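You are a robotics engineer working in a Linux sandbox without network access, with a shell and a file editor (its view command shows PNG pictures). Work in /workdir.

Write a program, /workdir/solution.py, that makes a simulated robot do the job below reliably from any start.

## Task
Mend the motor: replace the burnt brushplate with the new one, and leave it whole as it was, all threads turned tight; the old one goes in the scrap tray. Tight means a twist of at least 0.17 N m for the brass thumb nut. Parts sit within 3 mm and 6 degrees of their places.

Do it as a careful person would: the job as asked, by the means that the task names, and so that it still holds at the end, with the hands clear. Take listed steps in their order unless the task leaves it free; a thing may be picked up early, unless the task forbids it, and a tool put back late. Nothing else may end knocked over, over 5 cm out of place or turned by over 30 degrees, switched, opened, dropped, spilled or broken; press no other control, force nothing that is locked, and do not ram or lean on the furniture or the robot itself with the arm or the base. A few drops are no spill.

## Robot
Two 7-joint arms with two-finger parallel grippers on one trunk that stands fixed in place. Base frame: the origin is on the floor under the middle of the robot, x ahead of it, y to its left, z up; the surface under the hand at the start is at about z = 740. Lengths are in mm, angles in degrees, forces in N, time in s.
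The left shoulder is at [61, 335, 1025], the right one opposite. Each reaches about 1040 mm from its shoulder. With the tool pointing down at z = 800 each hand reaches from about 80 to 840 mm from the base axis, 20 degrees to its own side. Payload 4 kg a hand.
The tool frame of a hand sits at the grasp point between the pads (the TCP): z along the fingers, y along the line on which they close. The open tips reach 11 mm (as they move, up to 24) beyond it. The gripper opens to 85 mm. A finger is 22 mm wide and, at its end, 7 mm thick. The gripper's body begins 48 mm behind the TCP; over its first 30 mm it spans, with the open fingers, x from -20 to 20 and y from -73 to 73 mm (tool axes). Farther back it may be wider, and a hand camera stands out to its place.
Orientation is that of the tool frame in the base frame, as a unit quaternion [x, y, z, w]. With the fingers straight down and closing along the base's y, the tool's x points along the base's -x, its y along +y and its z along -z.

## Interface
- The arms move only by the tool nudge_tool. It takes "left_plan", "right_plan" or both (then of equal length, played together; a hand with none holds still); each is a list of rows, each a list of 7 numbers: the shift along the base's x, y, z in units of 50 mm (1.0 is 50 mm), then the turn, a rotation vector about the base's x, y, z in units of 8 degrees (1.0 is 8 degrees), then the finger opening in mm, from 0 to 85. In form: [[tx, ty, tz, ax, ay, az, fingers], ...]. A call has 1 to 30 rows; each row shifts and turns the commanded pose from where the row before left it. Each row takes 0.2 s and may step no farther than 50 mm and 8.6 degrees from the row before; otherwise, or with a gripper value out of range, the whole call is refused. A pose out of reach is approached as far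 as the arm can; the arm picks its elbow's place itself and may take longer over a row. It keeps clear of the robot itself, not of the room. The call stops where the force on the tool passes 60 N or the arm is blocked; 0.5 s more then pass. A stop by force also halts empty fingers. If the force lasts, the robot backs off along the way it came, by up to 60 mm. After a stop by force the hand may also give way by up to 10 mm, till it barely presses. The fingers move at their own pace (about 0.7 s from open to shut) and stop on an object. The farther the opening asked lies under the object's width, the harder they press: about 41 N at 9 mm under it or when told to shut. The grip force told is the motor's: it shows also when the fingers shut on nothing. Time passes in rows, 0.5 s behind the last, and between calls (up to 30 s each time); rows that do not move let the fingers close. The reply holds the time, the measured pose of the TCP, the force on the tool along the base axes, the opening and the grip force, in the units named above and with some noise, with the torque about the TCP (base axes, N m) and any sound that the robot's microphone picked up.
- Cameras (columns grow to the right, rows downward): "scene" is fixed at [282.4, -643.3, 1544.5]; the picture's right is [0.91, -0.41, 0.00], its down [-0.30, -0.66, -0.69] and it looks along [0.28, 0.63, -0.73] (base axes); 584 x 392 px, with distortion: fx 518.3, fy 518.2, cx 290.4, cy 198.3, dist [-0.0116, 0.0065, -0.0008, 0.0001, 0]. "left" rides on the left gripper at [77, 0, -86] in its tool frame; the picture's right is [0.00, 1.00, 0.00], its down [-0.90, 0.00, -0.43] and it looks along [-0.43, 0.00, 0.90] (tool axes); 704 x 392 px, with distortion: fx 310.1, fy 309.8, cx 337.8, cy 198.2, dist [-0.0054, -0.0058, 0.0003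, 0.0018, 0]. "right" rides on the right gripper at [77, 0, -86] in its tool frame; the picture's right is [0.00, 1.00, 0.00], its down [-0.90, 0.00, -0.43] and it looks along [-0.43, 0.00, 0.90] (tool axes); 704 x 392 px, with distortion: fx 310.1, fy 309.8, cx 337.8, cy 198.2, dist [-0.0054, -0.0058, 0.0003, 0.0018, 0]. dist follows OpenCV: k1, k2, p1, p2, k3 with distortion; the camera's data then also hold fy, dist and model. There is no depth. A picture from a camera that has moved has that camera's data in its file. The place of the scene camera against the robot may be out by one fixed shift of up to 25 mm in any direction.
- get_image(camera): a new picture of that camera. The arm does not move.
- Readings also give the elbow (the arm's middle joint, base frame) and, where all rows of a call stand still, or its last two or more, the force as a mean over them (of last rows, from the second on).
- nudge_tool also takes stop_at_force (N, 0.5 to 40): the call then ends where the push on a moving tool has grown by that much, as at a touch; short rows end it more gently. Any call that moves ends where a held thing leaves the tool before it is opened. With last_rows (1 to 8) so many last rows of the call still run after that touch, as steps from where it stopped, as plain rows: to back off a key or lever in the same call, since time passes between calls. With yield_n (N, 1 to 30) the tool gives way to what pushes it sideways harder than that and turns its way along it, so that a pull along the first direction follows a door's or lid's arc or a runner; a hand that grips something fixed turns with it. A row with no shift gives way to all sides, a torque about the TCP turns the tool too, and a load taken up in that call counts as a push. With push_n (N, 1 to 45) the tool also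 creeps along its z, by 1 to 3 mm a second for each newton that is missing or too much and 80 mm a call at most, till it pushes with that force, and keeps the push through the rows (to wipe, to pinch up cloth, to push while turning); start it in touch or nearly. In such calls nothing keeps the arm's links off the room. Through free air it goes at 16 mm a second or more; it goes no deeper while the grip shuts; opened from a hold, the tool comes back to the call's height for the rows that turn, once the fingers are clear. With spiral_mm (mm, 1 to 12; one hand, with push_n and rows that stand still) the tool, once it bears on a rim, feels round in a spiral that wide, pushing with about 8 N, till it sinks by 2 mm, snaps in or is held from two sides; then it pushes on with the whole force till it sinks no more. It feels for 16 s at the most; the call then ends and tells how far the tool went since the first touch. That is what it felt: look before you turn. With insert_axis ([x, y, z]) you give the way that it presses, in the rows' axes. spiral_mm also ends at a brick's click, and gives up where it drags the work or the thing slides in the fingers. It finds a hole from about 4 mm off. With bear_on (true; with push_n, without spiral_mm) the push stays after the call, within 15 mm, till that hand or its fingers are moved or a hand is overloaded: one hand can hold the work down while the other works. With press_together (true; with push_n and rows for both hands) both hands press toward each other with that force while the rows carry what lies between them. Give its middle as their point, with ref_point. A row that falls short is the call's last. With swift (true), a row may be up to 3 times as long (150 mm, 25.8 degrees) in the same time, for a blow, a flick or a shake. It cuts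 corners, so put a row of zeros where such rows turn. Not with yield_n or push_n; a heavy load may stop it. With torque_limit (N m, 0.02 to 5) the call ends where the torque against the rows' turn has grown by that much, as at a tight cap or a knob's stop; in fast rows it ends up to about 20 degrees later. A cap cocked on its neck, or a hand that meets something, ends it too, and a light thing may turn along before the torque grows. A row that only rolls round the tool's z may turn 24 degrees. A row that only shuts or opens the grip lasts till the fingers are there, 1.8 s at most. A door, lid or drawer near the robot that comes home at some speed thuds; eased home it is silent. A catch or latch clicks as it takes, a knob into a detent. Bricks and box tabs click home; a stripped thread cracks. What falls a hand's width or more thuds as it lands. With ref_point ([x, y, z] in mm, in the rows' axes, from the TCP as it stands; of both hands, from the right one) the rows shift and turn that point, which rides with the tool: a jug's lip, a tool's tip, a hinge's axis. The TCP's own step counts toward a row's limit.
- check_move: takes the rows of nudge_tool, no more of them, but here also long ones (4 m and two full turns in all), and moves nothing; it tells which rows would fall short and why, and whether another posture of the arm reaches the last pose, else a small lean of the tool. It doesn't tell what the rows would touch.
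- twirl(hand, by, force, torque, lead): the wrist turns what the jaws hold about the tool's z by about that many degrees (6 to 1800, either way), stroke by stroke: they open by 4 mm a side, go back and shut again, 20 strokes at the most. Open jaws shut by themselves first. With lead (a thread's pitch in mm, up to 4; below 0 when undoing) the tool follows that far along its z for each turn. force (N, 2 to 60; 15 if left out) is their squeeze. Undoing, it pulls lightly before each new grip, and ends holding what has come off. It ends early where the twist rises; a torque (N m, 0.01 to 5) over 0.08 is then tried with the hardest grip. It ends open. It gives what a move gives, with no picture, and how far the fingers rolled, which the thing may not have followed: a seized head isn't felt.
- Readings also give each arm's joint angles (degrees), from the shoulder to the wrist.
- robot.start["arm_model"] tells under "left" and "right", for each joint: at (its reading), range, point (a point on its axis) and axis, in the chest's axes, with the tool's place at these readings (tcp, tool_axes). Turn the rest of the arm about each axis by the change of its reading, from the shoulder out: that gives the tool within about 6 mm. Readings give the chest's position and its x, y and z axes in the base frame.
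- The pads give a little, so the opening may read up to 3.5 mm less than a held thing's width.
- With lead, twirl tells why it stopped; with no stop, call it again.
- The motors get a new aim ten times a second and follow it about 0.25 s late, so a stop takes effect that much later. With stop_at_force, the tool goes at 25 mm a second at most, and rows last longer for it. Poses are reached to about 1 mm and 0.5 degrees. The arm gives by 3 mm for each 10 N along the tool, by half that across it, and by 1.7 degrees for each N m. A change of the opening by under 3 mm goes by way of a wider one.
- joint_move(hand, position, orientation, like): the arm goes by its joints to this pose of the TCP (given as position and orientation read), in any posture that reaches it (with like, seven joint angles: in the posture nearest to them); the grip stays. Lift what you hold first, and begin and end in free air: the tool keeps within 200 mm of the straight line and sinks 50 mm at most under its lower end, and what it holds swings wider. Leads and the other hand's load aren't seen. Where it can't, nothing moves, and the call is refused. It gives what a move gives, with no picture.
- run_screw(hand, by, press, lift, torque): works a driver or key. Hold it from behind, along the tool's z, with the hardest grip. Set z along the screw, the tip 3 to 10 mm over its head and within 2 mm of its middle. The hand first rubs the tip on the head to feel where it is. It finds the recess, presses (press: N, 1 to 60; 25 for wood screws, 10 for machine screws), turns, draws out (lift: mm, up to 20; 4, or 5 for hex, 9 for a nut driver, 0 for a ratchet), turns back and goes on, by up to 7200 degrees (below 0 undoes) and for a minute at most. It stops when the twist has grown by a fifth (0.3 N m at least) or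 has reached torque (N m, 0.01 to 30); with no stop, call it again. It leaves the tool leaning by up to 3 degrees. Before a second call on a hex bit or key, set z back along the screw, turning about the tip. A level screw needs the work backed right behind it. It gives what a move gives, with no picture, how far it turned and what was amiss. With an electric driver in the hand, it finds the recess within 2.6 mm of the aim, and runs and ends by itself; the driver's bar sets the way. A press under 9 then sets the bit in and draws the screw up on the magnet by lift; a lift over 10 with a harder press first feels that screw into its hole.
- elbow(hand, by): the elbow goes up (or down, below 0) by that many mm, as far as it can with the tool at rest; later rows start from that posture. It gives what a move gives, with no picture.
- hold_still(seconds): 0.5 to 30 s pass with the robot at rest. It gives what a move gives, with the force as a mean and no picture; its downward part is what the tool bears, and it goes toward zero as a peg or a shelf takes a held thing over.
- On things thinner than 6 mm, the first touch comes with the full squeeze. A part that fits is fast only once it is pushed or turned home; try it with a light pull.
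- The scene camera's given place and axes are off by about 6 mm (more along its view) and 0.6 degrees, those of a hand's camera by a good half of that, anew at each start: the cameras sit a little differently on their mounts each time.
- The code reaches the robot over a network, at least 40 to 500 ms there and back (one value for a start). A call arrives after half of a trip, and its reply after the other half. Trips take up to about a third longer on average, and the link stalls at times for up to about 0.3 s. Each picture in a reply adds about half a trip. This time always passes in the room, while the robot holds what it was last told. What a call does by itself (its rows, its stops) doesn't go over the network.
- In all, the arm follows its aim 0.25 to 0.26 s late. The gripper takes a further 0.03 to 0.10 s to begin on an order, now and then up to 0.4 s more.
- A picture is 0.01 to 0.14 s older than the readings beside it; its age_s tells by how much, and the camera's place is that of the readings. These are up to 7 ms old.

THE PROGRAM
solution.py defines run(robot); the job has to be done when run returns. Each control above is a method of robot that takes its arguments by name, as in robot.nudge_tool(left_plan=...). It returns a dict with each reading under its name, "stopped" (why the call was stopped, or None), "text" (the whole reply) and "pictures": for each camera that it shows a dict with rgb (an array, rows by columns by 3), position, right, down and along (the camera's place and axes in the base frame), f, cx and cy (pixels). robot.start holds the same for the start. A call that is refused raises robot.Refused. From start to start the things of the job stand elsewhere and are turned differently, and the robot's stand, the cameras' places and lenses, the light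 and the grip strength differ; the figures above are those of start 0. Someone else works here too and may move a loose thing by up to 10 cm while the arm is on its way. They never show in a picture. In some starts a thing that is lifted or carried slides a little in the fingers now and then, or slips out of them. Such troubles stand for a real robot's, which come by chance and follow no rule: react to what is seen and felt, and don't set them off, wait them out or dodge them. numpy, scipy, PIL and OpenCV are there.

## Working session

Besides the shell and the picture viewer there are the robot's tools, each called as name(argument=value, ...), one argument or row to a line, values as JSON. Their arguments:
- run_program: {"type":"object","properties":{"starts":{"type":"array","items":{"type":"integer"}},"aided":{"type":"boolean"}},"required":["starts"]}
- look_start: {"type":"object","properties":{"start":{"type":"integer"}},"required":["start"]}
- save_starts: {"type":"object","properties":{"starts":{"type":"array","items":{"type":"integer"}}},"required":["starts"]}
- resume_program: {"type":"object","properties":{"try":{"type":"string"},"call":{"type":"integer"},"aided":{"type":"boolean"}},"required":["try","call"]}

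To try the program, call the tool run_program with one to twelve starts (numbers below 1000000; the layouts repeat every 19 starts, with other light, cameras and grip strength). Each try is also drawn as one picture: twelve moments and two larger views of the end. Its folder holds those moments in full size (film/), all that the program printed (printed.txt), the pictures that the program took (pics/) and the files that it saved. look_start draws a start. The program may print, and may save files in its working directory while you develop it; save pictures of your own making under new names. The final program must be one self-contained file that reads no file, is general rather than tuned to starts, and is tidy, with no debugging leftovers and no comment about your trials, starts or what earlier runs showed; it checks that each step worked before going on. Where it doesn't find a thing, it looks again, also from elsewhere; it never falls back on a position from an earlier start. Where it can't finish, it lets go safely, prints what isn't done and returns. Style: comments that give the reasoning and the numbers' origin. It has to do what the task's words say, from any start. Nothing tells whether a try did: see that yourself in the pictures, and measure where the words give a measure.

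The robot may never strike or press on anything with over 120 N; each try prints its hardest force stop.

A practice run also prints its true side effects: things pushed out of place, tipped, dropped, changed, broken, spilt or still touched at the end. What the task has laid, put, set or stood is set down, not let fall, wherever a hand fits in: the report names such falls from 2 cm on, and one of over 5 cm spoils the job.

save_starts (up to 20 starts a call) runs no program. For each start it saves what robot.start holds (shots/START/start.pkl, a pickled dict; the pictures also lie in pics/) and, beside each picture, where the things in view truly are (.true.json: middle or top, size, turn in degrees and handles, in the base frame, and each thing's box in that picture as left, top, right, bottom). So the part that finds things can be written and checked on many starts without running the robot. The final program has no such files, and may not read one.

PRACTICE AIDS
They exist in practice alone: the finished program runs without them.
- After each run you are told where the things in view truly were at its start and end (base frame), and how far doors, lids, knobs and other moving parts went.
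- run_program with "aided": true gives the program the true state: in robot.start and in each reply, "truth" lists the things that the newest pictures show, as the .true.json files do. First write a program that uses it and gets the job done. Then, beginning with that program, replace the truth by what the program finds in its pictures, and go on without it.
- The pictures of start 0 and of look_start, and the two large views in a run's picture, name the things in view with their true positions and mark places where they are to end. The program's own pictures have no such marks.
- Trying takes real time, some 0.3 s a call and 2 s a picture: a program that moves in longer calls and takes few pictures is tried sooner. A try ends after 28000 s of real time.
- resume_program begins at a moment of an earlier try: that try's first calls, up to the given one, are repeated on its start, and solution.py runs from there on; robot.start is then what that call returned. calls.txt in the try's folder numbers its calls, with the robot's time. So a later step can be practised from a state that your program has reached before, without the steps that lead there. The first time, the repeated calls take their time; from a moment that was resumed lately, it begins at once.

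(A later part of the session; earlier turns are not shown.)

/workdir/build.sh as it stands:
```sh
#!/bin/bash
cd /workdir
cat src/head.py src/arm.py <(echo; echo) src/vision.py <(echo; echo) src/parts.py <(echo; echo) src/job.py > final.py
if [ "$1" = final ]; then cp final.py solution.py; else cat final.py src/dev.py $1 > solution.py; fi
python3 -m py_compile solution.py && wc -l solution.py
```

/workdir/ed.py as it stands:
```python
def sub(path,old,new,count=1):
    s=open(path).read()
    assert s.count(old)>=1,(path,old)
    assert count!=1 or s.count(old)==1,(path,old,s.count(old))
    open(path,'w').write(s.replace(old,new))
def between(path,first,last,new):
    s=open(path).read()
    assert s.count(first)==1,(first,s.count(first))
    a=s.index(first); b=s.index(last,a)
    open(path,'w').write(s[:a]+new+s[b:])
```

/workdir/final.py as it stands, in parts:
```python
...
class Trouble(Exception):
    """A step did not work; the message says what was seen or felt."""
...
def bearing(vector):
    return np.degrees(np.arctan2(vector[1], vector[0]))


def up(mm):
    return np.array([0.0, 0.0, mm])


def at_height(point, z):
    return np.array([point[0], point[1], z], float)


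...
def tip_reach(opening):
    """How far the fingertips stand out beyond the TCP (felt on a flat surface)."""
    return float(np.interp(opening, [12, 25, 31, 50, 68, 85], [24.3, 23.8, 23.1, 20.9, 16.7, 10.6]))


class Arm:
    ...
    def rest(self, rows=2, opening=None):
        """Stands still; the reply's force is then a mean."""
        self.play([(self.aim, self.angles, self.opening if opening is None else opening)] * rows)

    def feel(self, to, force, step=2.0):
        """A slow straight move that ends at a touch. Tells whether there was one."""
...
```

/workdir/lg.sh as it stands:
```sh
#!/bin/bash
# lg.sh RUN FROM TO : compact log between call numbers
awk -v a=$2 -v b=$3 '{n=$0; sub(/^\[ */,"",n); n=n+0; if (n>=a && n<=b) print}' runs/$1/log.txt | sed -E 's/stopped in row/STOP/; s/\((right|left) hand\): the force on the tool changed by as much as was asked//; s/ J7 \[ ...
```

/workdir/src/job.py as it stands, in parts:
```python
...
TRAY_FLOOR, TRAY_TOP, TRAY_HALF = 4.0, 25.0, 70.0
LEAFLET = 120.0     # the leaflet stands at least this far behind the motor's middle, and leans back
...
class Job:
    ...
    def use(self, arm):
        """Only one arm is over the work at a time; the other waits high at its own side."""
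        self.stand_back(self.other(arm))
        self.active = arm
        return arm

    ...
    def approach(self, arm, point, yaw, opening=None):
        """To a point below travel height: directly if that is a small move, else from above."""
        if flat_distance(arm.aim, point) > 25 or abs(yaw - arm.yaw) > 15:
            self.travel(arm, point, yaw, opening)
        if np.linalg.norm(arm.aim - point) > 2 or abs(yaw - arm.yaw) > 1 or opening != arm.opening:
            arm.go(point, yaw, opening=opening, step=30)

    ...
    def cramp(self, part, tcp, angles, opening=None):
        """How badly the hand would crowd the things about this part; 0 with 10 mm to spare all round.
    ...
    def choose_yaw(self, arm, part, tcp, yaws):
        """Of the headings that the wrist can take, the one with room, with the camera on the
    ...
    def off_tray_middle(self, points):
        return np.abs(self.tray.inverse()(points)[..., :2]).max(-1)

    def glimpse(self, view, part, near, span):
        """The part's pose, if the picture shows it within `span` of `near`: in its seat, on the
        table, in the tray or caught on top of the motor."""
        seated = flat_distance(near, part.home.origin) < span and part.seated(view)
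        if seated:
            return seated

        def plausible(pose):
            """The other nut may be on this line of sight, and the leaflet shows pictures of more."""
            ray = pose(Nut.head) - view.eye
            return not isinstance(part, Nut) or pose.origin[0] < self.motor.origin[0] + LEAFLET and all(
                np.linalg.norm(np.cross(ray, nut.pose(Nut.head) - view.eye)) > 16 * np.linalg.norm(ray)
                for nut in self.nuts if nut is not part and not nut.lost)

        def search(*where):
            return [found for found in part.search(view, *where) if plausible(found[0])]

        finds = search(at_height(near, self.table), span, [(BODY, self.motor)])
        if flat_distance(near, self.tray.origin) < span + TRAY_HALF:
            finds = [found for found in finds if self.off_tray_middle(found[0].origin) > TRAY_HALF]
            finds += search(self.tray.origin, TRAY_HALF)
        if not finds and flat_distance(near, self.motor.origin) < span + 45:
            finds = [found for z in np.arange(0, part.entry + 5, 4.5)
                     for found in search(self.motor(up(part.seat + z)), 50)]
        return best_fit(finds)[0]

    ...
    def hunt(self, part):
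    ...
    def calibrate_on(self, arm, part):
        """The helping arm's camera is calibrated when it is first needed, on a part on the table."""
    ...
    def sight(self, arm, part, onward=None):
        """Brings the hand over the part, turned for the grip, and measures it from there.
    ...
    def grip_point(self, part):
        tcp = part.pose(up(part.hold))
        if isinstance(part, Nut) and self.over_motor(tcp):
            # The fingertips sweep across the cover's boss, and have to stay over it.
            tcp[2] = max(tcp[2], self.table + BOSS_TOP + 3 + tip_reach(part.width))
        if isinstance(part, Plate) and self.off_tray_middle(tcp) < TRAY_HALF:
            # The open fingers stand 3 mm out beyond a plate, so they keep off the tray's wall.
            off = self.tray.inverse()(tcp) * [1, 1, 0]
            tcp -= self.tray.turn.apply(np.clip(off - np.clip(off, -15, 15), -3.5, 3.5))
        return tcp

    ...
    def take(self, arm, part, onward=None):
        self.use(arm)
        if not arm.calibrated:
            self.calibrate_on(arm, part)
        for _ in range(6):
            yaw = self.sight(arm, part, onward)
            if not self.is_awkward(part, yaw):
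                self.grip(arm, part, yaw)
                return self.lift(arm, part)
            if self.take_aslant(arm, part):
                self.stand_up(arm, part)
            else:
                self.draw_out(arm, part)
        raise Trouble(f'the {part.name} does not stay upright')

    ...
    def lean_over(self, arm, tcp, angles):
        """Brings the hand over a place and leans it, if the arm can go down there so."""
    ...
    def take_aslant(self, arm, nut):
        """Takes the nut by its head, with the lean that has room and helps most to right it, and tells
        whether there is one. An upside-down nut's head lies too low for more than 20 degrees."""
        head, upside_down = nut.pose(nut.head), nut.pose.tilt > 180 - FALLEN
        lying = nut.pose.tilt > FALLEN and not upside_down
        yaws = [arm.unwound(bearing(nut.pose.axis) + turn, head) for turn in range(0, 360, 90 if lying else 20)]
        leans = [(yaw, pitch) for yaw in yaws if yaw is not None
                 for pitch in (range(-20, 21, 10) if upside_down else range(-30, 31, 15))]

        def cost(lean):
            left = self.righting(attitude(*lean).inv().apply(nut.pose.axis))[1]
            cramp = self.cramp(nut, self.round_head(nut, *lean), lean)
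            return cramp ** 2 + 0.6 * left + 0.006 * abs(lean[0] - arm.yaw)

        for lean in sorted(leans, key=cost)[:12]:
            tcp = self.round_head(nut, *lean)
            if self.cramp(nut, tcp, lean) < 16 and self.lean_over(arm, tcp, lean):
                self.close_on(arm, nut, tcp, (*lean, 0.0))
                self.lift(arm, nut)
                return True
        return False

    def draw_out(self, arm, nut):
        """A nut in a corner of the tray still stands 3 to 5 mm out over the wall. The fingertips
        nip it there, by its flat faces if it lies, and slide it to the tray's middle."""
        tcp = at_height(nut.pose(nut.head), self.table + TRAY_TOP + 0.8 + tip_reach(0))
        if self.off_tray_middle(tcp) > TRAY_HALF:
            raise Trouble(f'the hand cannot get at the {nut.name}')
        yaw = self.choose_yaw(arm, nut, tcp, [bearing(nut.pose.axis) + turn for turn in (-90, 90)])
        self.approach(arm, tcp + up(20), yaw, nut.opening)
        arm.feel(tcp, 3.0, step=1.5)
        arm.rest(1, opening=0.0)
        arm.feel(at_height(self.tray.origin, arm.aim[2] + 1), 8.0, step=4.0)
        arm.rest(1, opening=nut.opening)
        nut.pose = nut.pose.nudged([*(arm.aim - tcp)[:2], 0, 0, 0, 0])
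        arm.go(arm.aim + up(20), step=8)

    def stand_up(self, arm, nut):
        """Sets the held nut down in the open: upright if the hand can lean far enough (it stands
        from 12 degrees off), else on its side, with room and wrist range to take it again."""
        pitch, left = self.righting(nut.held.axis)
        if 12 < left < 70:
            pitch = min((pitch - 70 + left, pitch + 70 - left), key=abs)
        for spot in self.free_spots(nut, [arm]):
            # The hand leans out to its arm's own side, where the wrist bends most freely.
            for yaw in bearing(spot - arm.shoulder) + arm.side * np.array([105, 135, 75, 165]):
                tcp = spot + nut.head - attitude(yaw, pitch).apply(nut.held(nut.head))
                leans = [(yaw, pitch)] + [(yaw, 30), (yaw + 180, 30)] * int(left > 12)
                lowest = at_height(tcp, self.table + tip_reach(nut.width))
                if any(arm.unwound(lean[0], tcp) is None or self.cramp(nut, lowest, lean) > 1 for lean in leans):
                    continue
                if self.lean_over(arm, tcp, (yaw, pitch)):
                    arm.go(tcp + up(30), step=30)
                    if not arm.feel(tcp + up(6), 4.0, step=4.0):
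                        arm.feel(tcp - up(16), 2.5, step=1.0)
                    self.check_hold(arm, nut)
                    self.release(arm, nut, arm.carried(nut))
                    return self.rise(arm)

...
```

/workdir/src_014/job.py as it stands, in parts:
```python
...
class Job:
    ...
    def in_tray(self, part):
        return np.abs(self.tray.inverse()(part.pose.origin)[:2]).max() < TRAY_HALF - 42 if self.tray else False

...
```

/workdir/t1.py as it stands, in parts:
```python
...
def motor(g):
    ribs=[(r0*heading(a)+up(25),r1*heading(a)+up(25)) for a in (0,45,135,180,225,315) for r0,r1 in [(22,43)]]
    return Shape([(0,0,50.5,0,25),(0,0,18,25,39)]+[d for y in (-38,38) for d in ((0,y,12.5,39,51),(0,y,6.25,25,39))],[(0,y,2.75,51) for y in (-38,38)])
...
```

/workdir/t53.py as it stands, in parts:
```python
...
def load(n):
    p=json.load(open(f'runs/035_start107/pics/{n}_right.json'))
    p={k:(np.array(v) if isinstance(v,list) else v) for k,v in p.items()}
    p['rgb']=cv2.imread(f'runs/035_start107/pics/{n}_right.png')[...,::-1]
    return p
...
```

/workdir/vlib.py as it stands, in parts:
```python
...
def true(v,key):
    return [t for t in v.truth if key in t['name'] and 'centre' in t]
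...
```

View /workdir/v/a.png

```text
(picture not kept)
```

```bash
cd /workdir && grep -n "> draw_out" runs/039_start5/log.txt; ./lg.sh 039_start5 485 570 | cut -c1-190
```

```text
239:[167  328.2]   > draw_out right nut
429:[301  536.7]   > draw_out right nut
715:[509  890.3]   > draw_out right nut
756:[536  932.0]   > draw_out right nut
[485 849.7] nudge r 6 [ 502. -101.8 911.1] d [0.1 1.2 1.2] [-74.6 -0.3 -0.1] F [-0.7, -1.0, -0.7] gap 38.4 0.1
[486 852.0] nudge r 9 [494.5 -79.7 909.7] d [-1.3 -0.9 -0.2] [-14.4 -0.1 0.1] F [0.2, 0.8, 0.0] gap 85.1 0.0
[487 853.6] nudge r 5 [495.7 -77.1 816.5] d [-0.1 1.7 0.5] [-14.4 -0.1 0.1] F [-0.2, 0.4, -0.1] gap 85.1 0.1
[487 853.6] > confirm right nut
[488 853.6] picture confirm
[488 853.6] < confirm right nut: err [ 0.1 0.3 -0.1] yaw 0.0 tilt 0.0 | true [496.0, -79.0, 753.0] 121.0 0
[488 853.6] > grip right nut
[489 855.5] nudge r 2 [495.7 -78. 816.9] d [-0.4 0.7 0.8] [-14.5 -0.1 0.1] F [-0.2, 0.0, 0.5] gap 37.9 0.0
[490 857.1] nudge r 5 f6.0 [494.7 -78.4 794.2] d [-1.4 0.3 0. ] [-14.4 -0.2 0.1] F [-0.5, -0.8, 0.2] gap 37.9 0.1
[491 858.0] nudge r 2 [496. -77.7 795.3] d [-0.1 1. 1.1] [-14.5 -0.1 0.1] F [-0.8, -0.2, 0.0] gap 37.9 0.0
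[492 859.0] nudge r 2 [495.8 -77.8 795.1] d [-0.3 0.8 0.9] [-14.4 -0.1 0.1] F [-0.5, -0.5, -0.2] gap 37.9 0.0
[493 860.5] nudge r 5 f6.0 [495.5 -79. 775.7] d [-0.6 -0.3 -0.2] [-14.4 -0.2 0.1] F [-0.2, 0.1, 0.0] gap 37.9 0.0
[494 861.7] nudge r 1 [495.6 -79.1 775.9] d [-0.2 -0.3 0.1] [-14.4 -0.2 0.1] F [1.1, 0.0, 0.7] gap 24.2 33.6
[495 862.7] nudge r 2 [495.6 -79.1 775.9] d [-0.2 -0.3 0.1] [-14.4 -0.2 0.1] F [-0.5, 0.6, -0.2] gap 24.2 33.6
[495 862.7] > lift right nut
[496 864.0] nudge r 4 f20.0 [495.5 -78.7 789. ] d [-0.3 0.1 -0.8] [-14.4 -0.1 0.1] F [-0.6, 0.0, -0.4] gap 24.2 34.1
[497 865.8] nudge r 6 [495.1 -78.4 909.1] d [-0.6 0.4 -0.8] [-14.4 -0.1 0.1] F [-0.1, 0.2, 0.3] gap 24.2 33.9
[497 865.8] > lean_over
[498 871.1] nudge r 24 [ 579.2 -295.2 911. ] d [1.4 0.8 1.1] [154.2 0.1 -0.1] F [-0.6, 0.4, -1.4] gap 24.2 33.7
[500 872.8] nudge r 5 [ 577.5 -295.5 863.1] d [-0.3 0.5 0.2] [154.2 -28. -0. ] F [0.0, -0.3, -0.7] gap 24.2 34.1
[500 872.8] < lean_over ('right', (array([ 577.8, -296. , 799.8]), (-206.0266895618915, np.int64(-28))), True)
[501 876.0] nudge r 13 f4.0 [ 577.9 -294.6 799.4] d [ 0.1 1.4 -0.4] [154.2 -28. -0. ] F [1.1, 0.1, -1.2] gap 24.2 34.3
[502 876.9] nudge r 1 [ 577.8 -294.6 799.6] d [-0.1 0.7 -0. ] [154.2 -28. -0. ] F [0.1, 0.2, 0.1] gap 38.1 0.0
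[502 876.9] > free_hand
[503 878.1] nudge r 3 [ 577.8 -294.6 799.5] d [-0.1 0.7 -0.1] [154.2 -28. -0. ] F [0.0, -0.5, 0.5] gap 38.1 0.0
[504 879.9] nudge r 5 [ 578.4 -294.4 909.2] d [ 0.5 0.9 -0.7] [153.9 0. -0.1] F [-0.5, 0.8, 1.4] gap 38.1 0.0
[504 879.9] > find_missing
[504 879.9] > hunt right nut
[505 885.6] nudge r 26 [ 557.8 -297.1 973.3] d [-1.2 1.9 -1.6] [-1.8 -0. 0. ] F [-0.4, -0.8, -0.3] gap 85.3 0.1
[506 885.6] picture lookouts
[506 885.6] < hunt right nut: err [ 0.3 0. -0.2] yaw 0.0 tilt 70.5 | true [579.0, -298.0, 755.0] -84.0 70
[506 885.6] > take right nut
[507 889.0] nudge r 11 [ 591.6 -293.2 908.8] d [ 0.2 2.5 -1.1] [-79. 0.1 0.1] F [-0.4, -0.3, 0.0] gap 85.3 0.1
[508 890.3] nudge r 4 [ 591. -296.5 825.1] d [-0.4 -0.8 -1.4] [-78.9 0.1 0.1] F [-0.3, 0.5, 0.0] gap 85.3 0.1
[508 890.3] > confirm right nut
[509 890.3] picture confirm
[509 890.3] < confirm right nut: err [ 0.2 -0.3 -0.2] yaw 0.0 tilt 70.5 | true [579.0, -298.0, 755.0] -84.0 70
[509 890.3] > take_aslant right nut
[509 890.3] > draw_out right nut
[510 892.3] nudge r 2 [ 569.9 -300.3 811. ] d [-2.3 -0.7 1. ] [-78.9 0.2 -0. ] F [-0.1, -0.4, -0.8] gap 38.0 0.1
[511 895.8] nudge r 14 f3.0 [ 570.9 -298.4 789.7] d [-1.3 1.2 -0.3] [-78.9 0.2 -0. ] F [0.9, -1.0, 0.0] gap 38.0 0.0
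[512 897.8] nudge r 1 [ 571.7 -298.4 794. ] d [0.2 0.6 4.2] [-78.8 0.2 0.1] F [-0.4, 0.0, 1.3] gap 0.0 26.7 STOP 1 (right hand): the held thing left the tool
[513 902.4] nudge r 20 f8.0 [ 650.4 -307.3 796.2] d [1.7 1.3 1.2] [-78.8 0.1 0.2] F [-0.2, 0.5, -0.2] gap 0.0 27.2
[514 903.5] nudge r 1 [ 650.5 -307.3 796.2] d [0.3 0.2 0.2] [-78.8 0.1 0.2] F [0.1, 0.4, 0.6] gap 38.3 0.1
[515 904.9] nudge r 4 [ 649.7 -308. 816.4] d [-0.5 -0.5 0.4] [-78.8 0.1 0.2] F [0.2, 0.2, 0.0] gap 38.3 0.0
[516 906.4] nudge r 5 [ 651.4 -309.6 911. ] d [ 1.3 -2.1 1.1] [-78.8 0. 0.3] F [-0.6, 0.2, 0.2] gap 38.3 0.1
[517 908.8] nudge r 9 [ 669.5 -303.9 908.6] d [ 0.3 -0. -1.3] [-19.3 0.1 0.2] F [-0.1, -1.0, -0.3] gap 85.2 0.0
[518 910.2] nudge r 4 [ 670.9 -306.6 825.7] d [ 1.7 -2.7 -0.8] [-19.5 0.1 0.2] F [0.1, 0.3, -0.4] gap 85.2 0.2
[518 910.2] > confirm right nut
[519 910.2] picture confirm
[519 910.2] < confirm right nut: err [ 0.5 -0.5 -0.2] yaw 0.0 tilt 70.5 | true [585.0, -297.0, 755.0] -84.0 70
[520 912.0] nudge r 4 [ 668.8 -304.9 909. ] d [-0.5 -0.8 -0.9] [-19.5 0.1 0.2] F [0.1, 0.1, -0.9] gap 85.2 0.1
[521 914.1] nudge r 8 [ 597.8 -295. 909.6] d [ 0.4 -0.4 -0.3] [-76.2 0. 0.2] F [0.1, 0.1, 0.3] gap 85.2 0.1
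[522 915.5] nudge r 4 [ 599.6 -294.3 825. ] d [ 2.2 0.3 -1.5] [-76. -0.1 0.1] F [0.7, 0.1, -0.7] gap 85.2 0.2
[522 915.5] > confirm right nut
[523 915.5] picture confirm
[523 915.5] < confirm right nut: err [-0.7 -0.6 -0.2] yaw 0.0 tilt 70.5 | true [585.0, -297.0, 755.0] -84.0 70
[523 915.5] > take_aslant right nut
[523 915.5] > lean_over
[524 917.8] nudge r 4 [ 596. -293.1 910.1] d [-1.6 1.4 0.2] [-76. -0.1 0.1] F [-0.3, -0.2, -0.4] gap 85.2 0.1
[525 918.8] nudge r 2 [ 582.3 -290.6 912.1] d [-0.6 0.1 2.2] [-78.6 0. 0.2] F [-0.5, 0.1, -0.4] gap 85.2 0.0
[527 920.0] nudge r 3 [ 583.3 -289.8 862. ] d [ 0.4 0.9 -0.9] [-78.6 0. 0.2] F [-0.2, 0.4, -0.7] gap 85.2 0.1
[527 920.0] < lean_over ('right', (array([ 582.9, -290.7, 771.2]), (np.float64(-78.44786823360582), 0)), True)
[528 921.3] nudge r 2 [ 583.3 -289.9 862.3] d [ 0.4 0.8 -0.5] [-78.6 0. 0.2] F [-0.3, 0.7, 0.3] gap 38.1 0.1
[529 924.9] nudge r 15 f6.0 [ 582.6 -290.6 789.1] d [-0.3 0.1 -0.4] [-78.6 -0. 0. ] F [0.7, -0.4, 0.0] gap 38.1 0.0
[530 925.9] nudge r 2 [ 582.8 -290.7 789.5] d [-0.1 -0. 0. ] [-78.6 0. 0.2] F [0.2, 0.2, -0.4] gap 38.1 0.1
[531 926.8] nudge r 2 [ 582.7 -290.7 789.4] d [-0.2 -0. -0.1] [-78.6 0. 0.2] F [0.0, 0.1, 0.8] gap 38.1 0.0
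[532 927.9] nudge r 5 f6.0 [ 582.9 -290.9 787.5] d [-0. -0.2 16.3] [-78.6 -0. 0. ] F [-0.1, -0.4, 1.1] gap 38.1 0.3 STOP 2 
[532 927.9] TROUBLE the fingers met something on the way to the right nut
[532 927.9] > free_hand
[533 929.0] nudge r 3 [ 582.7 -291.8 787.8] d [-0.2 -1. 0.3] [-78.6 0. 0.2] F [0.5, -0.5, -0.5] gap 38.1 0.5
[534 930.8] nudge r 6 [ 581.6 -292. 910.3] d [-1.3 -1.2 0.4] [-78.6 0. 0.2] F [0.2, -0.3, -0.1] gap 38.1 0.1
[534 930.8] > find_missing
[534 930.8] > take right nut
[535 932.0] nudge r 3 [ 595.7 -294.5 883.6] d [-0.6 0.6 0.7] [-78.6 0. 0.2] F [-0.2, -0.6, 0.1] gap 85.4 0.2
[535 932.0] > confirm right nut
[536 932.0] picture confirm
[536 932.0] < confirm right nut: err [-0.7 0.3 -0.2] yaw 0.0 tilt 70.5 | true [585.0, -298.0, 755.0] -84.0 70
[536 932.0] > take_aslant right nut
[536 932.0] > draw_out right nut
[537 934.4] nudge r 4 [ 576.3 -300.1 811.3] d [-1.1 -0.9 1.3] [-78.4 0.1 0.1] F [-0.1, 0.4, 0.1] gap 37.7 0.2
[538 937.7] nudge r 14 f3.0 [ 576. -299.2 790.7] d [-1.4 -0. 0.7] [-78.4 0.1 0.2] F [-0.3, 0.1, 0.4] gap 37.7 0.2
[539 938.9] nudge r 1 [ 576.8 -299.1 793.8] d [0. 0.1 3.5] [-78.4 0. 0.3] F [-1.5, 0.5, 5.3] gap 0.0 27.3
[540 943.2] nudge r 19 f8.0 [ 650. -309.2 793.9] d [ 1.3 -0.6 2.6] [-78.4 0. 0.2] F [-0.9, 0.2, 3.6] gap 0.0 23.9
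[541 944.4] nudge r 1 [ 650.1 -309.6 793.7] d [ 1.4 -1. 2.4] [-78.4 0. 0.2] F [-0.1, -0.4, 0.2] gap 38.3 0.1
[542 945.8] nudge r 4 [ 649.8 -308.6 813.7] d [1.1 0. 2.4] [-78.4 0. 0.2] F [-0.8, 0.2, -0.3] gap 38.3 0.1
[543 947.3] nudge r 5 [ 649.5 -310.3 910.6] d [ 0.7 -1.7 0.7] [-78.4 0. 0.2] F [0.7, -1.2, 0.1] gap 38.3 0.0
[544 949.7] nudge r 9 [ 669.2 -305.4 911.5] d [ 1.6 -0.7 1.6] [-18.3 0.1 0.2] F [0.1, -0.6, -0.5] gap 85.2 0.2
[545 951.0] nudge r 4 [ 667.3 -306.8 830.9] d [-0.3 -2.1 4.4] [-18.4 -0.1 0.2] F [-0.1, -0.2, 0.3] gap 85.2 0.0
[545 951.0] > confirm right nut
[546 951.0] picture confirm
[546 951.0] < confirm right nut: err [-0. 0.2 -0.2] yaw 0.0 tilt 70.5 | true [658.0, -307.0, 755.0] -84.0 70
[546 951.0] > take_aslant right nut
[546 951.0] > lean_over
[547 953.1] nudge r 4 [ 668.3 -305.9 913.9] d [ 0.7 -1.1 4. ] [-18.4 -0. 0.2] F [1.0, 0.6, -0.6] gap 85.2 0.1
[548 957.5] nudge r 19 [ 645.5 -309.8 910.4] d [ 1.2 -0.2 0.5] [-168.5 0. 0.1] F [-0.2, 0.3, 0.3] gap 85.2 0.1
[550 959.3] nudge r 5 [ 644. -311.7 863.9] d [-0.3 -2.1 1. ] [-168.6 -29.9 0.1] F [0.1, 0.0, 0.2] gap 85.2 0.0
[550 959.3] < lean_over ('right', (array([ 644.3, -309.6, 769.3]), (np.float64(-168.43959105888783), -30)), True)
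[551 960.3] nudge r 2 [ 635.3 -313.2 864. ] d [-0. -1.8 1. ] [-168.6 -29.9 0.1] F [-0.2, 0.8, 0.3] gap 37.8 0.0
[552 964.3] nudge r 16 f6.0 [ 636.2 -311.5 789.8] d [ 0.9 -0.1 4.7] [-168.6 -29.8 0.2] F [-1.0, 0.9, 0.4] gap 37.8 0.1 STOP 16 
[552 964.3] TROUBLE there is no room for the hand at the right nut
[552 964.3] > free_hand
[553 965.5] nudge r 3 [ 636.2 -311.6 789.8] d [ 0.4 -0.1 -0. ] [-168.6 -29.8 0.1] F [-0.2, 0.0, 1.1] gap 37.8 0.0
[554 967.5] nudge r 6 [ 637.2 -312. 911.5] d [ 1.4 -0.5 1.6] [-168.4 -0.2 0. ] F [0.1, 0.6, -0.1] gap 37.8 0.0
[554 967.5] > find_missing
[554 967.5] > take right nut
[555 971.9] nudge r 19 [ 669.9 -305.1 909.3] d [-0.1 -0.7 -0.6] [-18.6 0.1 0.4] F [-0.5, 0.1, 0.2] gap 85.0 0.0
[556 973.3] nudge r 4 [ 670.6 -303.7 825.8] d [ 0.6 0.7 -0.7] [-18.6 -0.2 0.2] F [-0.1, -0.5, 0.6] gap 85.0 0.0
[556 973.3] > confirm right nut
[557 973.3] picture confirm
[557 973.3] < confirm right nut: err [-0.1 0.1 -0.2] yaw 0.0 tilt 70.5 | true [659.0, -307.0, 755.0] -84.0 70
[557 973.3] > take_aslant right nut
[557 973.3] > lean_over
[558 975.3] nudge r 4 [ 670.5 -304.5 909.4] d [ 0.5 -0.2 -0.5] [-18.6 -0. 0.2] F [0.1, -1.0, 0.3] gap 85.0 0.0
[559 979.7] nudge r 19 [ 645.8 -309.8 910.9] d [ 0.6 -0.1 1. ] [-168.6 0. 0.1] F [0.6, -0.7, 0.0] gap 85.0 0.2
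[561 981.6] nudge r 5 [ 645.7 -311. 862.5] d [ 0.5 -1.3 -0.4] [-168.5 -29.9 -0. ] F [1.6, 0.4, 0.4] gap 85.0 0.0
[561 981.6] < lean_over ('right', (array([ 645.2, -309.7, 769.3]), (np.float64(-168.36295509881413), -30)), True)
[562 982.6] nudge r 2 [ 636.8 -313.3 863.4] d [ 0.5 -1.7 0.5] [-168.5 -29.9 -0. ] F [0.6, 0.5, -0.5] gap 38.1 0.0
[563 986.6] nudge r 16 f6.0 [ 635.6 -311.7 789.7] d [-0.7 -0.1 4.6] [-168.4 -29.9 0.1] F [-0.7, 0.3, 0.3] gap 38.1 0.0 STOP 16 
[563 986.6] TROUBLE there is no room for the hand at the right nut
[563 986.6] > free_hand
[564 987.8] nudge r 3 [ 635.6 -311.9 789.7] d [-0.3 -0.3 0. ] [-168.5 -29.9 -0. ] F [-1.2, -0.4, 0.1] gap 38.1 0.0
[565 989.8] nudge r 6 [ 637.2 -310.2 908.8] d [ 1.3 1.4 -1.1] [-168.4 -0.2 0.1] F [0.1, -0.1, -0.9] gap 38.1 0.1
[565 989.8] > find_missing
[565 989.8] > take right nut
[566 994.2] nudge r 19 [ 671.4 -304.4 908.3] d [ 0.5 0. -1.6] [-18.5 -0. 0.2] F [-0.3, -0.4, 0.0] gap 85.1 0.1
[567 995.6] nudge r 4 [ 671.9 -305.2 824.3] d [ 1. -0.8 -2.2] [-18.6 -0. 0.2] F [1.5, -0.1, -0.4] gap 85.1 0.1
[567 995.6] > confirm right nut
[568 995.6] picture confirm
[568 995.6] < confirm right nut: err [-0.4 0.4 -0.2] yaw 0.0 tilt 70.5 | true [660.0, -307.0, 755.0] -84.0 70
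[568 995.6] > take_aslant right nut
[568 995.6] > lean_over
[569 997.6] nudge r 4 [ 671.8 -302.9 908.8] d [ 0.8 1.6 -1.1] [-18.5 0.2 0.4] F [0.1, 0.3, 0.1] gap 85.1 0.0
[570 1000.0] nudge r 9 [ 660.5 -313. 909. ] d [-0.4 0.3 -0.9] [-78.9 0. 0.2] F [0.2, 0.4, 0.5] gap 85.1 0.0
```

```bash
cd /workdir && cat > /tmp/e.py <<'EOF'
import sys; sys.path.insert(0,'/workdir')
from ed import *
J='src/job.py'
between(J,"    def draw_out(self, arm, nut):","    def stand_up(self, arm, nut):",'''    def draw_out(self, arm, nut):
        """A nut in a corner of the tray still stands 3 to 5 mm out over the wall. The fingertips
        nip it there, by its flat faces if it lies, and take it to the tray's middle."""
        tcp = at_height(nut.pose(nut.head), self.table + TRAY_TOP + 0.5 + tip_reach(0))
        if not self.in_tray(tcp):
            raise Trouble(f'the hand cannot get at the {nut.name}')
        yaw = self.choose_yaw(arm, nut, tcp, [bearing(nut.pose.axis) + turn for turn in (-90, 90)])
        self.approach(arm, tcp + up(20), yaw, nut.opening)
        arm.feel(tcp, 3.0, step=1.5)
        arm.rest(1, opening=0.0)
        if arm.gap > 3:     # else the tips have ridden up on it, and would drag the tray along
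            arm.feel(arm.aim + up(3), 8.0)
            arm.feel(at_height(self.tray.origin, arm.aim[2]), 4.0, step=4.0)
        arm.rest(1, opening=nut.opening)
        self.hunt(nut)

''')
sub(J,"            if self.cramp(nut, tcp, lean) < 16 and self.lean_over(arm, tcp, lean):",
      "            if self.cramp(nut, tcp, lean) < (16 if self.in_tray(head) else 35) and self.lean_over(arm, tcp, lean):")
sub(J,"            yaw = self.sight(arm, part, onward)\n","            yaw = self.sight(self.use(arm), part, onward)\n")
sub(J,'''        self.use(arm)
        if not arm.calibrated:
            self.calibrate_on(arm, part)
''','''        if not arm.calibrated:
            self.calibrate_on(self.use(arm), part)
''')
sub(J,'''    def glimpse(self,''','''    def in_tray(self, point):
        return self.off_tray_middle(point) < TRAY_HALF

    def glimpse(self,''')
sub(J,"if self.off_tray_middle(found[0].origin) > TRAY_HALF]","if not self.in_tray(found[0].origin)]")
sub(J,"isinstance(part, Plate) and self.off_tray_middle(tcp) < TRAY_HALF:","isinstance(part, Plate) and self.in_tray(tcp):")
sub(J,'''            return not isinstance(part, Nut) or pose.origin[0] < self.motor.origin[0] + LEAFLET and all(
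''','''            behind = pose.origin[0] > self.motor.origin[0] + LEAFLET and self.off_tray_middle(pose.origin) > 100
            return not isinstance(part, Nut) or not behind and all(
''')
EOF
python3 /tmp/e.py; ./build.sh; python3 - <<'EOF'
import json,glob,pickle
for s in range(19):
    fs=glob.glob(f'/workdir/shots/{s}/pics/*.true.json')
    T={}
    for f in fs:
        d=json.load(open(f)); d=d if isinstance(d,list) else d.get('things',d)
        for t in d: T[t['name']]=t
    L=[t for n,t in T.items() if 'leaflet' in n]; C=[t for n,t in T.items() if 'cover' in n]
    print(s,[ (t.get('centre') or t.get('top'),t.get('size')) for t in L],[t.get('centre') for t in C])
EOF
```

```text
1920 solution.py
0 [] [[635.0, -50.0, 831.0]]
1 [] [[585.0, 0.0, 831.0]]
2 [] [[635.0, 50.0, 831.0]]
3 [] [[585.0, -50.0, 831.0]]
4 [] [[635.0, 100.0, 831.0]]
5 [] [[635.0, -50.0, 831.0]]
6 [] [[585.0, 0.0, 831.0]]
7 [] [[585.0, -50.0, 831.0]]
8 [] [[685.0, -50.0, 831.0]]
9 [] [[635.0, 0.0, 831.0]]
10 [] [[535.0, 100.0, 831.0]]
11 [] [[535.0, 0.0, 831.0]]
12 [] [[585.0, -50.0, 831.0]]
13 [] [[585.0, 0.0, 831.0]]
14 [([757.0, 49.0, 873.0], [420.0, 193.0, 265.0])] [[535.0, -50.0, 831.0]]
15 [([745.0, 138.0, 873.0], [420.0, 193.0, 265.0])] [[535.0, 50.0, 831.0]]
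16 [] [[685.0, -50.0, 831.0]]
17 [] [[585.0, 0.0, 831.0]]
18 [] [[585.0, -50.0, 831.0]]
```

run_program(
  starts=[116,117,118,119,120,121,122,123,124,125,126,127],
)

```text
start 116: the program ran to its end; ended at 968 s after 432 calls; force stops 0; side effects: none; picture: runs/040_start116/film.png
truly, at the start (base frame, mm): new brushplate middle [591.0, 251.0, 747.0], turned 69.0 degrees; motor end cover middle [635.0, 50.0, 831.0], turned -90.0 degrees; brass thumb nut middle [635.0, 88.0, 850.0], turned -90.0 degrees; brass thumb nut middle [635.0, 12.0, 850.0], turned -90.0 degrees; scrap tray top [624.0, -188.0, 744.0], turned -89.0 degrees; scrap tray middle [624.0, -188.0, 752.0], turned -89.0 degrees
truly, at the end (base frame, mm): motor end cover middle [635.0, 51.0, 831.0], turned -90.0 degrees; brass thumb nut middle [635.0, 88.0, 850.0], turned -170.0 degrees; brass thumb nut middle [635.0, 12.0, 850.0], turned -117.0 degrees; burnt brushplate middle [624.0, -189.0, 751.0], turned -135.0 degrees; scrap tray top [624.0, -188.0, 744.0], turned -89.0 degrees
take off the cover: left arm stopped in row 3 (left hand): the held thing left the tool
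calls 432 pictures 49 time 967.8

start 117: the program ran to its end; ended at 785 s after 362 calls; force stops 0; side effects: none; picture: runs/040_start117/film.png
truly, at the start (base frame, mm): new brushplate middle [430.0, 82.0, 747.0], turned -2.0 degrees; motor end cover middle [585.0, -50.0, 831.0], turned -90.0 degrees; brass thumb nut middle [585.0, -12.0, 850.0], turned -90.0 degrees; brass thumb nut middle [585.0, -88.0, 850.0], turned -90.0 degrees; scrap tray top [513.0, -309.0, 744.0], turned -74.0 degrees; scrap tray middle [513.0, -309.0, 752.0], turned -74.0 degrees; white loom lead middle [574.0, -526.0, 744.0]
truly, at the end (base frame, mm): new brushplate middle [585.0, -50.0, 822.0], turned -91.0 degrees; motor end cover middle [585.0, -50.0, 831.0], turned -91.0 degrees; brass thumb nut middle [585.0, -12.0, 850.0], turned -85.0 degrees; brass thumb nut middle [585.0, -88.0, 850.0], turned -90.0 degrees; burnt brushplate middle [515.0, -310.0, 751.0], turned -60.0 degrees; scrap tray top [513.0, -309.0, 744.0], turned -74.0 degrees; white loom lead middle [574.0, -526.0, 744.0]; scrap tray middle [513.0, -309.0, 752.0], turned -74.0 degrees
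calls 362 pictures 35 time 785.0

start 118: the program ran to its end; ended at 1035 s after 438 calls; force stops 0; side effects: none; picture: runs/040_start118/film.png
truly, at the start (base frame, mm): new brushplate middle [607.0, 261.0, 747.0], turned 163.0 degrees; motor end cover middle [635.0, 100.0, 831.0], turned -90.0 degrees; brass thumb nut middle [635.0, 138.0, 850.0], turned -90.0 degrees; brass thumb nut middle [635.0, 62.0, 850.0], turned -90.0 degrees; scrap tray top [719.0, -152.0, 744.0], turned -111.0 degrees
truly, at the end (base frame, mm): motor end cover middle [635.0, 100.0, 831.0], turned -90.0 degrees; brass thumb nut middle [635.0, 138.0, 850.0], turned -104.0 degrees; brass thumb nut middle [635.0, 62.0, 850.0], turned -110.0 degrees; burnt brushplate middle [720.0, -154.0, 751.0], turned -45.0 degrees; scrap tray top [719.0, -152.0, 744.0], turned -111.0 degrees
put the burnt brushplate in the scrap tray: left arm stopped in row 3 (left hand): the held thing left the tool
calls 438 pictures 49 time 1035.2

start 119: the program ran to its end; ended at 817 s after 358 calls; force stops 0; side effects: none; picture: runs/040_start119/film.png
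truly, at the start (base frame, mm): new brushplate middle [534.0, 171.0, 747.0], turned -150.0 degrees; motor end cover middle [635.0, -50.0, 831.0], turned -90.0 degrees; brass thumb nut middle [635.0, -12.0, 850.0], turned -90.0 degrees; brass thumb nut middle [635.0, -88.0, 850.0], turned -90.0 degrees; scrap tray top [649.0, -314.0, 744.0], turned -55.0 degrees
truly, at the end (base frame, mm): new brushplate middle [636.0, -51.0, 822.0], turned -90.0 degrees; motor end cover middle [635.0, -50.0, 831.0], turned -91.0 degrees; brass thumb nut middle [635.0, -12.0, 850.0], turned -94.0 degrees; brass thumb nut middle [635.0, -88.0, 850.0], turned -97.0 degrees; burnt brushplate middle [651.0, -317.0, 751.0], turned -61.0 degrees; scrap tray top [649.0, -314.0, 744.0], turned -55.0 degrees
calls 358 pictures 34 time 817.4

start 120: the program ran to its end; ended at 812 s after 357 calls; force stops 0; side effects: none; picture: runs/040_start120/film.png
truly, at the start (base frame, mm): new brushplate middle [527.0, 149.0, 747.0], turned -72.0 degrees; motor end cover middle [585.0, 0.0, 831.0], turned -90.0 degrees; brass thumb nut middle [585.0, 38.0, 850.0], turned -90.0 degrees; brass thumb nut middle [585.0, -38.0, 850.0], turned -90.0 degrees; scrap tray top [551.0, -255.0, 744.0], turned -94.0 degrees; scrap tray middle [551.0, -255.0, 752.0], turned -94.0 degrees; motor leaflet middle [829.0, 64.0, 873.0], turned -89.0 degrees
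truly, at the end (base frame, mm): new brushplate middle [585.0, -1.0, 822.0], turned -91.0 degrees; motor end cover middle [585.0, 0.0, 831.0], turned -91.0 degrees; brass thumb nut middle [585.0, 38.0, 850.0], turned -88.0 degrees; brass thumb nut middle [585.0, -38.0, 850.0], turned -89.0 degrees; burnt brushplate middle [554.0, -256.0, 751.0], turned -45.0 degrees; scrap tray top [551.0, -255.0, 744.0], turned -94.0 degrees; white loom lead middle [574.0, -476.0, 744.0]
calls 357 pictures 35 time 811.6

start 121: the program ran to its end; ended at 965 s after 443 calls; force stops 0; side effects: none; picture: runs/040_start121/film.png
truly, at the start (base frame, mm): new brushplate middle [683.0, 158.0, 747.0], turned -41.0 degrees; motor end cover middle [585.0, -50.0, 831.0], turned -90.0 degrees; brass thumb nut middle [585.0, -12.0, 850.0], turned -90.0 degrees; brass thumb nut middle [585.0, -88.0, 850.0], turned -90.0 degrees; scrap tray top [517.0, -299.0, 744.0], turned -91.0 degrees; scrap tray middle [517.0, -299.0, 752.0], turned -91.0 degrees; white loom lead middle [574.0, -526.0, 744.0]; white loom plug middle [719.0, -460.0, 748.0], turned -90.0 degrees; red loom lead middle [620.0, -561.0, 744.0]; blue loom lead middle [615.0, -604.0, 744.0]
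truly, at the end (base frame, mm): new brushplate middle [585.0, -50.0, 822.0], turned -90.0 degrees; insulating disc middle [585.0, -50.0, 835.0], turned -90.0 degrees; motor end cover middle [584.0, -50.0, 831.0], turned -90.0 degrees; brass thumb nut middle [585.0, -12.0, 850.0], turned -86.0 degrees; brass thumb nut middle [585.0, -88.0, 850.0], turned -90.0 degrees; burnt brushplate middle [522.0, -301.0, 751.0], turned -61.0 degrees; scrap tray top [517.0, -299.0, 744.0], turned -91.0 degrees; white loom lead middle [574.0, -526.0, 744.0]; scrap tray middle [517.0, -299.0, 752.0], turned -91.0 degrees
fit the new brushplate: the new brushplate stops short of its seat
calls 443 pictures 45 time 965.1

start 122: the program ran to its end; ended at 853 s after 355 calls; force stops 0; side effects: none; picture: runs/040_start122/film.png
truly, at the start (base frame, mm): new brushplate middle [537.0, 55.0, 747.0], turned 58.0 degrees; motor end cover middle [685.0, -50.0, 831.0], turned -90.0 degrees; brass thumb nut middle [685.0, -12.0, 850.0], turned -90.0 degrees; brass thumb nut middle [685.0, -88.0, 850.0], turned -90.0 degrees; scrap tray top [664.0, -315.0, 744.0], turned -106.0 degrees; scrap tray middle [664.0, -315.0, 752.0], turned -106.0 degrees
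truly, at the end (base frame, mm): new brushplate middle [685.0, -51.0, 822.0], turned -91.0 degrees; motor end cover middle [685.0, -50.0, 831.0], turned -91.0 degrees; brass thumb nut middle [685.0, -12.0, 850.0], turned -90.0 degrees; brass thumb nut middle [685.0, -88.0, 850.0], turned -98.0 degrees; burnt brushplate middle [666.0, -317.0, 751.0], turned -60.0 degrees; scrap tray top [664.0, -315.0, 744.0], turned -106.0 degrees
calls 355 pictures 34 time 853.2

start 123: the program ran to its end; ended at 881 s after 402 calls; force stops 0; side effects: none; picture: runs/040_start123/film.png
truly, at the start (base frame, mm): new brushplate middle [692.0, 136.0, 747.0], turned 91.0 degrees; motor end cover middle [635.0, 0.0, 831.0], turned -90.0 degrees; brass thumb nut middle [635.0, 38.0, 850.0], turned -90.0 degrees; brass thumb nut middle [635.0, -38.0, 850.0], turned -90.0 degrees; scrap tray top [638.0, -198.0, 744.0], turned -104.0 degrees
truly, at the end (base frame, mm): new brushplate middle [636.0, 0.0, 822.0], turned -90.0 degrees; insulating disc middle [635.0, 0.0, 835.0], turned -91.0 degrees; motor end cover middle [635.0, 1.0, 831.0], turned -91.0 degrees; brass thumb nut middle [635.0, 38.0, 850.0], turned -83.0 degrees; brass thumb nut middle [635.0, -38.0, 850.0], turned -90.0 degrees; burnt brushplate middle [640.0, -200.0, 751.0], turned -45.0 degrees; scrap tray top [638.0, -198.0, 744.0], turned -104.0 degrees
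calls 402 pictures 45 time 880.5

start 124: the program ran to its end; ended at 858 s after 389 calls; force stops 0; side effects: none; picture: runs/040_start124/film.png
truly, at the start (base frame, mm): new brushplate middle [616.0, 258.0, 747.0], turned 59.0 degrees; motor end cover middle [535.0, 100.0, 831.0], turned -90.0 degrees; brass thumb nut middle [535.0, 138.0, 850.0], turned -90.0 degrees; brass thumb nut middle [535.0, 62.0, 850.0], turned -90.0 degrees; scrap tray top [589.0, -69.0, 744.0], turned -86.0 degrees; scrap tray middle [589.0, -69.0, 752.0], turned -86.0 degrees
truly, at the end (base frame, mm): motor end cover middle [535.0, 100.0, 831.0], turned -90.0 degrees; brass thumb nut middle [535.0, 138.0, 850.0], turned -165.0 degrees; brass thumb nut middle [535.0, 62.0, 850.0], turned -116.0 degrees; burnt brushplate middle [590.0, -71.0, 751.0], turned -135.0 degrees; scrap tray top [589.0, -69.0, 744.0], turned -86.0 degrees; white loom lead middle [524.0, -376.0, 744.0]; blue loom lead middle [565.0, -454.0, 744.0]; red loom lead middle [570.0, -411.0, 744.0]; blue loom plug middle [604.0, -532.0, 748.0], turned -180.0 degrees
take off the insulating disc: left arm stopped in row 12 (left hand): the held thing left the tool
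calls 389 pictures 38 time 857.6

start 125: the program ran to its end; ended at 880 s after 403 calls; force stops 0; side effects: none; picture: runs/040_start125/film.png
truly, at the start (base frame, mm): new brushplate middle [509.0, 250.0, 747.0], turned 97.0 degrees; motor end cover middle [535.0, 0.0, 831.0], turned -90.0 degrees; brass thumb nut middle [535.0, 38.0, 850.0], turned -90.0 degrees; brass thumb nut middle [535.0, -38.0, 850.0], turned -90.0 degrees; scrap tray top [617.0, -192.0, 744.0], turned -83.0 degrees; scrap tray middle [617.0, -192.0, 752.0], turned -83.0 degrees; white loom plug middle [669.0, -410.0, 748.0], turned -90.0 degrees; white loom lead middle [524.0, -476.0, 744.0]; red loom lead middle [570.0, -511.0, 744.0]; motor leaflet middle [831.0, -62.0, 873.0], turned -92.0 degrees; blue loom lead middle [565.0, -554.0, 744.0]
truly, at the end (base frame, mm): motor end cover middle [535.0, 1.0, 831.0], turned -91.0 degrees; brass thumb nut middle [535.0, 38.0, 850.0], turned -116.0 degrees; burnt brushplate middle [618.0, -196.0, 751.0], turned -135.0 degrees; scrap tray top [617.0, -192.0, 744.0], turned -83.0 degrees; white loom lead middle [524.0, -476.0, 744.0]; blue loom lead middle [565.0, -554.0, 744.0]; red loom lead middle [570.0, -511.0, 744.0]
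calls 403 pictures 42 time 880.1

start 126: the program ran to its end; ended at 787 s after 358 calls; force stops 0; side effects: none; picture: runs/040_start126/film.png
truly, at the start (base frame, mm): new brushplate middle [541.0, 184.0, 747.0], turned -58.0 degrees; motor end cover middle [585.0, -50.0, 831.0], turned -90.0 degrees; brass thumb nut middle [585.0, -12.0, 850.0], turned -90.0 degrees; brass thumb nut middle [585.0, -88.0, 850.0], turned -90.0 degrees; scrap tray top [499.0, -209.0, 744.0], turned -98.0 degrees; scrap tray middle [499.0, -209.0, 752.0], turned -98.0 degrees
truly, at the end (base frame, mm): new brushplate middle [585.0, -50.0, 822.0], turned -91.0 degrees; motor end cover middle [585.0, -50.0, 831.0], turned -90.0 degrees; brass thumb nut middle [585.0, -12.0, 850.0], turned -81.0 degrees; brass thumb nut middle [585.0, -88.0, 850.0], turned -95.0 degrees; burnt brushplate middle [501.0, -212.0, 751.0], turned -45.0 degrees; scrap tray top [499.0, -209.0, 744.0], turned -98.0 degrees; white loom lead middle [574.0, -526.0, 744.0]
calls 358 pictures 34 time 787.5

start 127: the program ran to its end; ended at 880 s after 355 calls; force stops 0; side effects: none; picture: runs/040_start127/film.png
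truly, at the start (base frame, mm): new brushplate middle [425.0, 51.0, 747.0], turned -16.0 degrees; motor end cover middle [585.0, 0.0, 831.0], turned -90.0 degrees; brass thumb nut middle [585.0, 38.0, 850.0], turned -90.0 degrees; brass thumb nut middle [585.0, -38.0, 850.0], turned -90.0 degrees; scrap tray top [635.0, -210.0, 744.0], turned -67.0 degrees; scrap tray middle [635.0, -210.0, 752.0], turned -67.0 degrees; white loom lead middle [574.0, -476.0, 744.0]; white loom plug middle [719.0, -410.0, 748.0], turned -90.0 degrees; red loom lead middle [620.0, -511.0, 744.0]
truly, at the end (base frame, mm): new brushplate middle [585.0, 1.0, 822.0], turned -91.0 degrees; motor end cover middle [585.0, 0.0, 831.0], turned -91.0 degrees; brass thumb nut middle [585.0, 38.0, 850.0], turned -86.0 degrees; brass thumb nut middle [585.0, -38.0, 850.0], turned -86.0 degrees; burnt brushplate middle [639.0, -210.0, 751.0], turned -45.0 degrees; scrap tray top [635.0, -210.0, 744.0], turned -67.0 degrees; white loom lead middle [574.0, -476.0, 744.0]
calls 355 pictures 35 time 879.9
```

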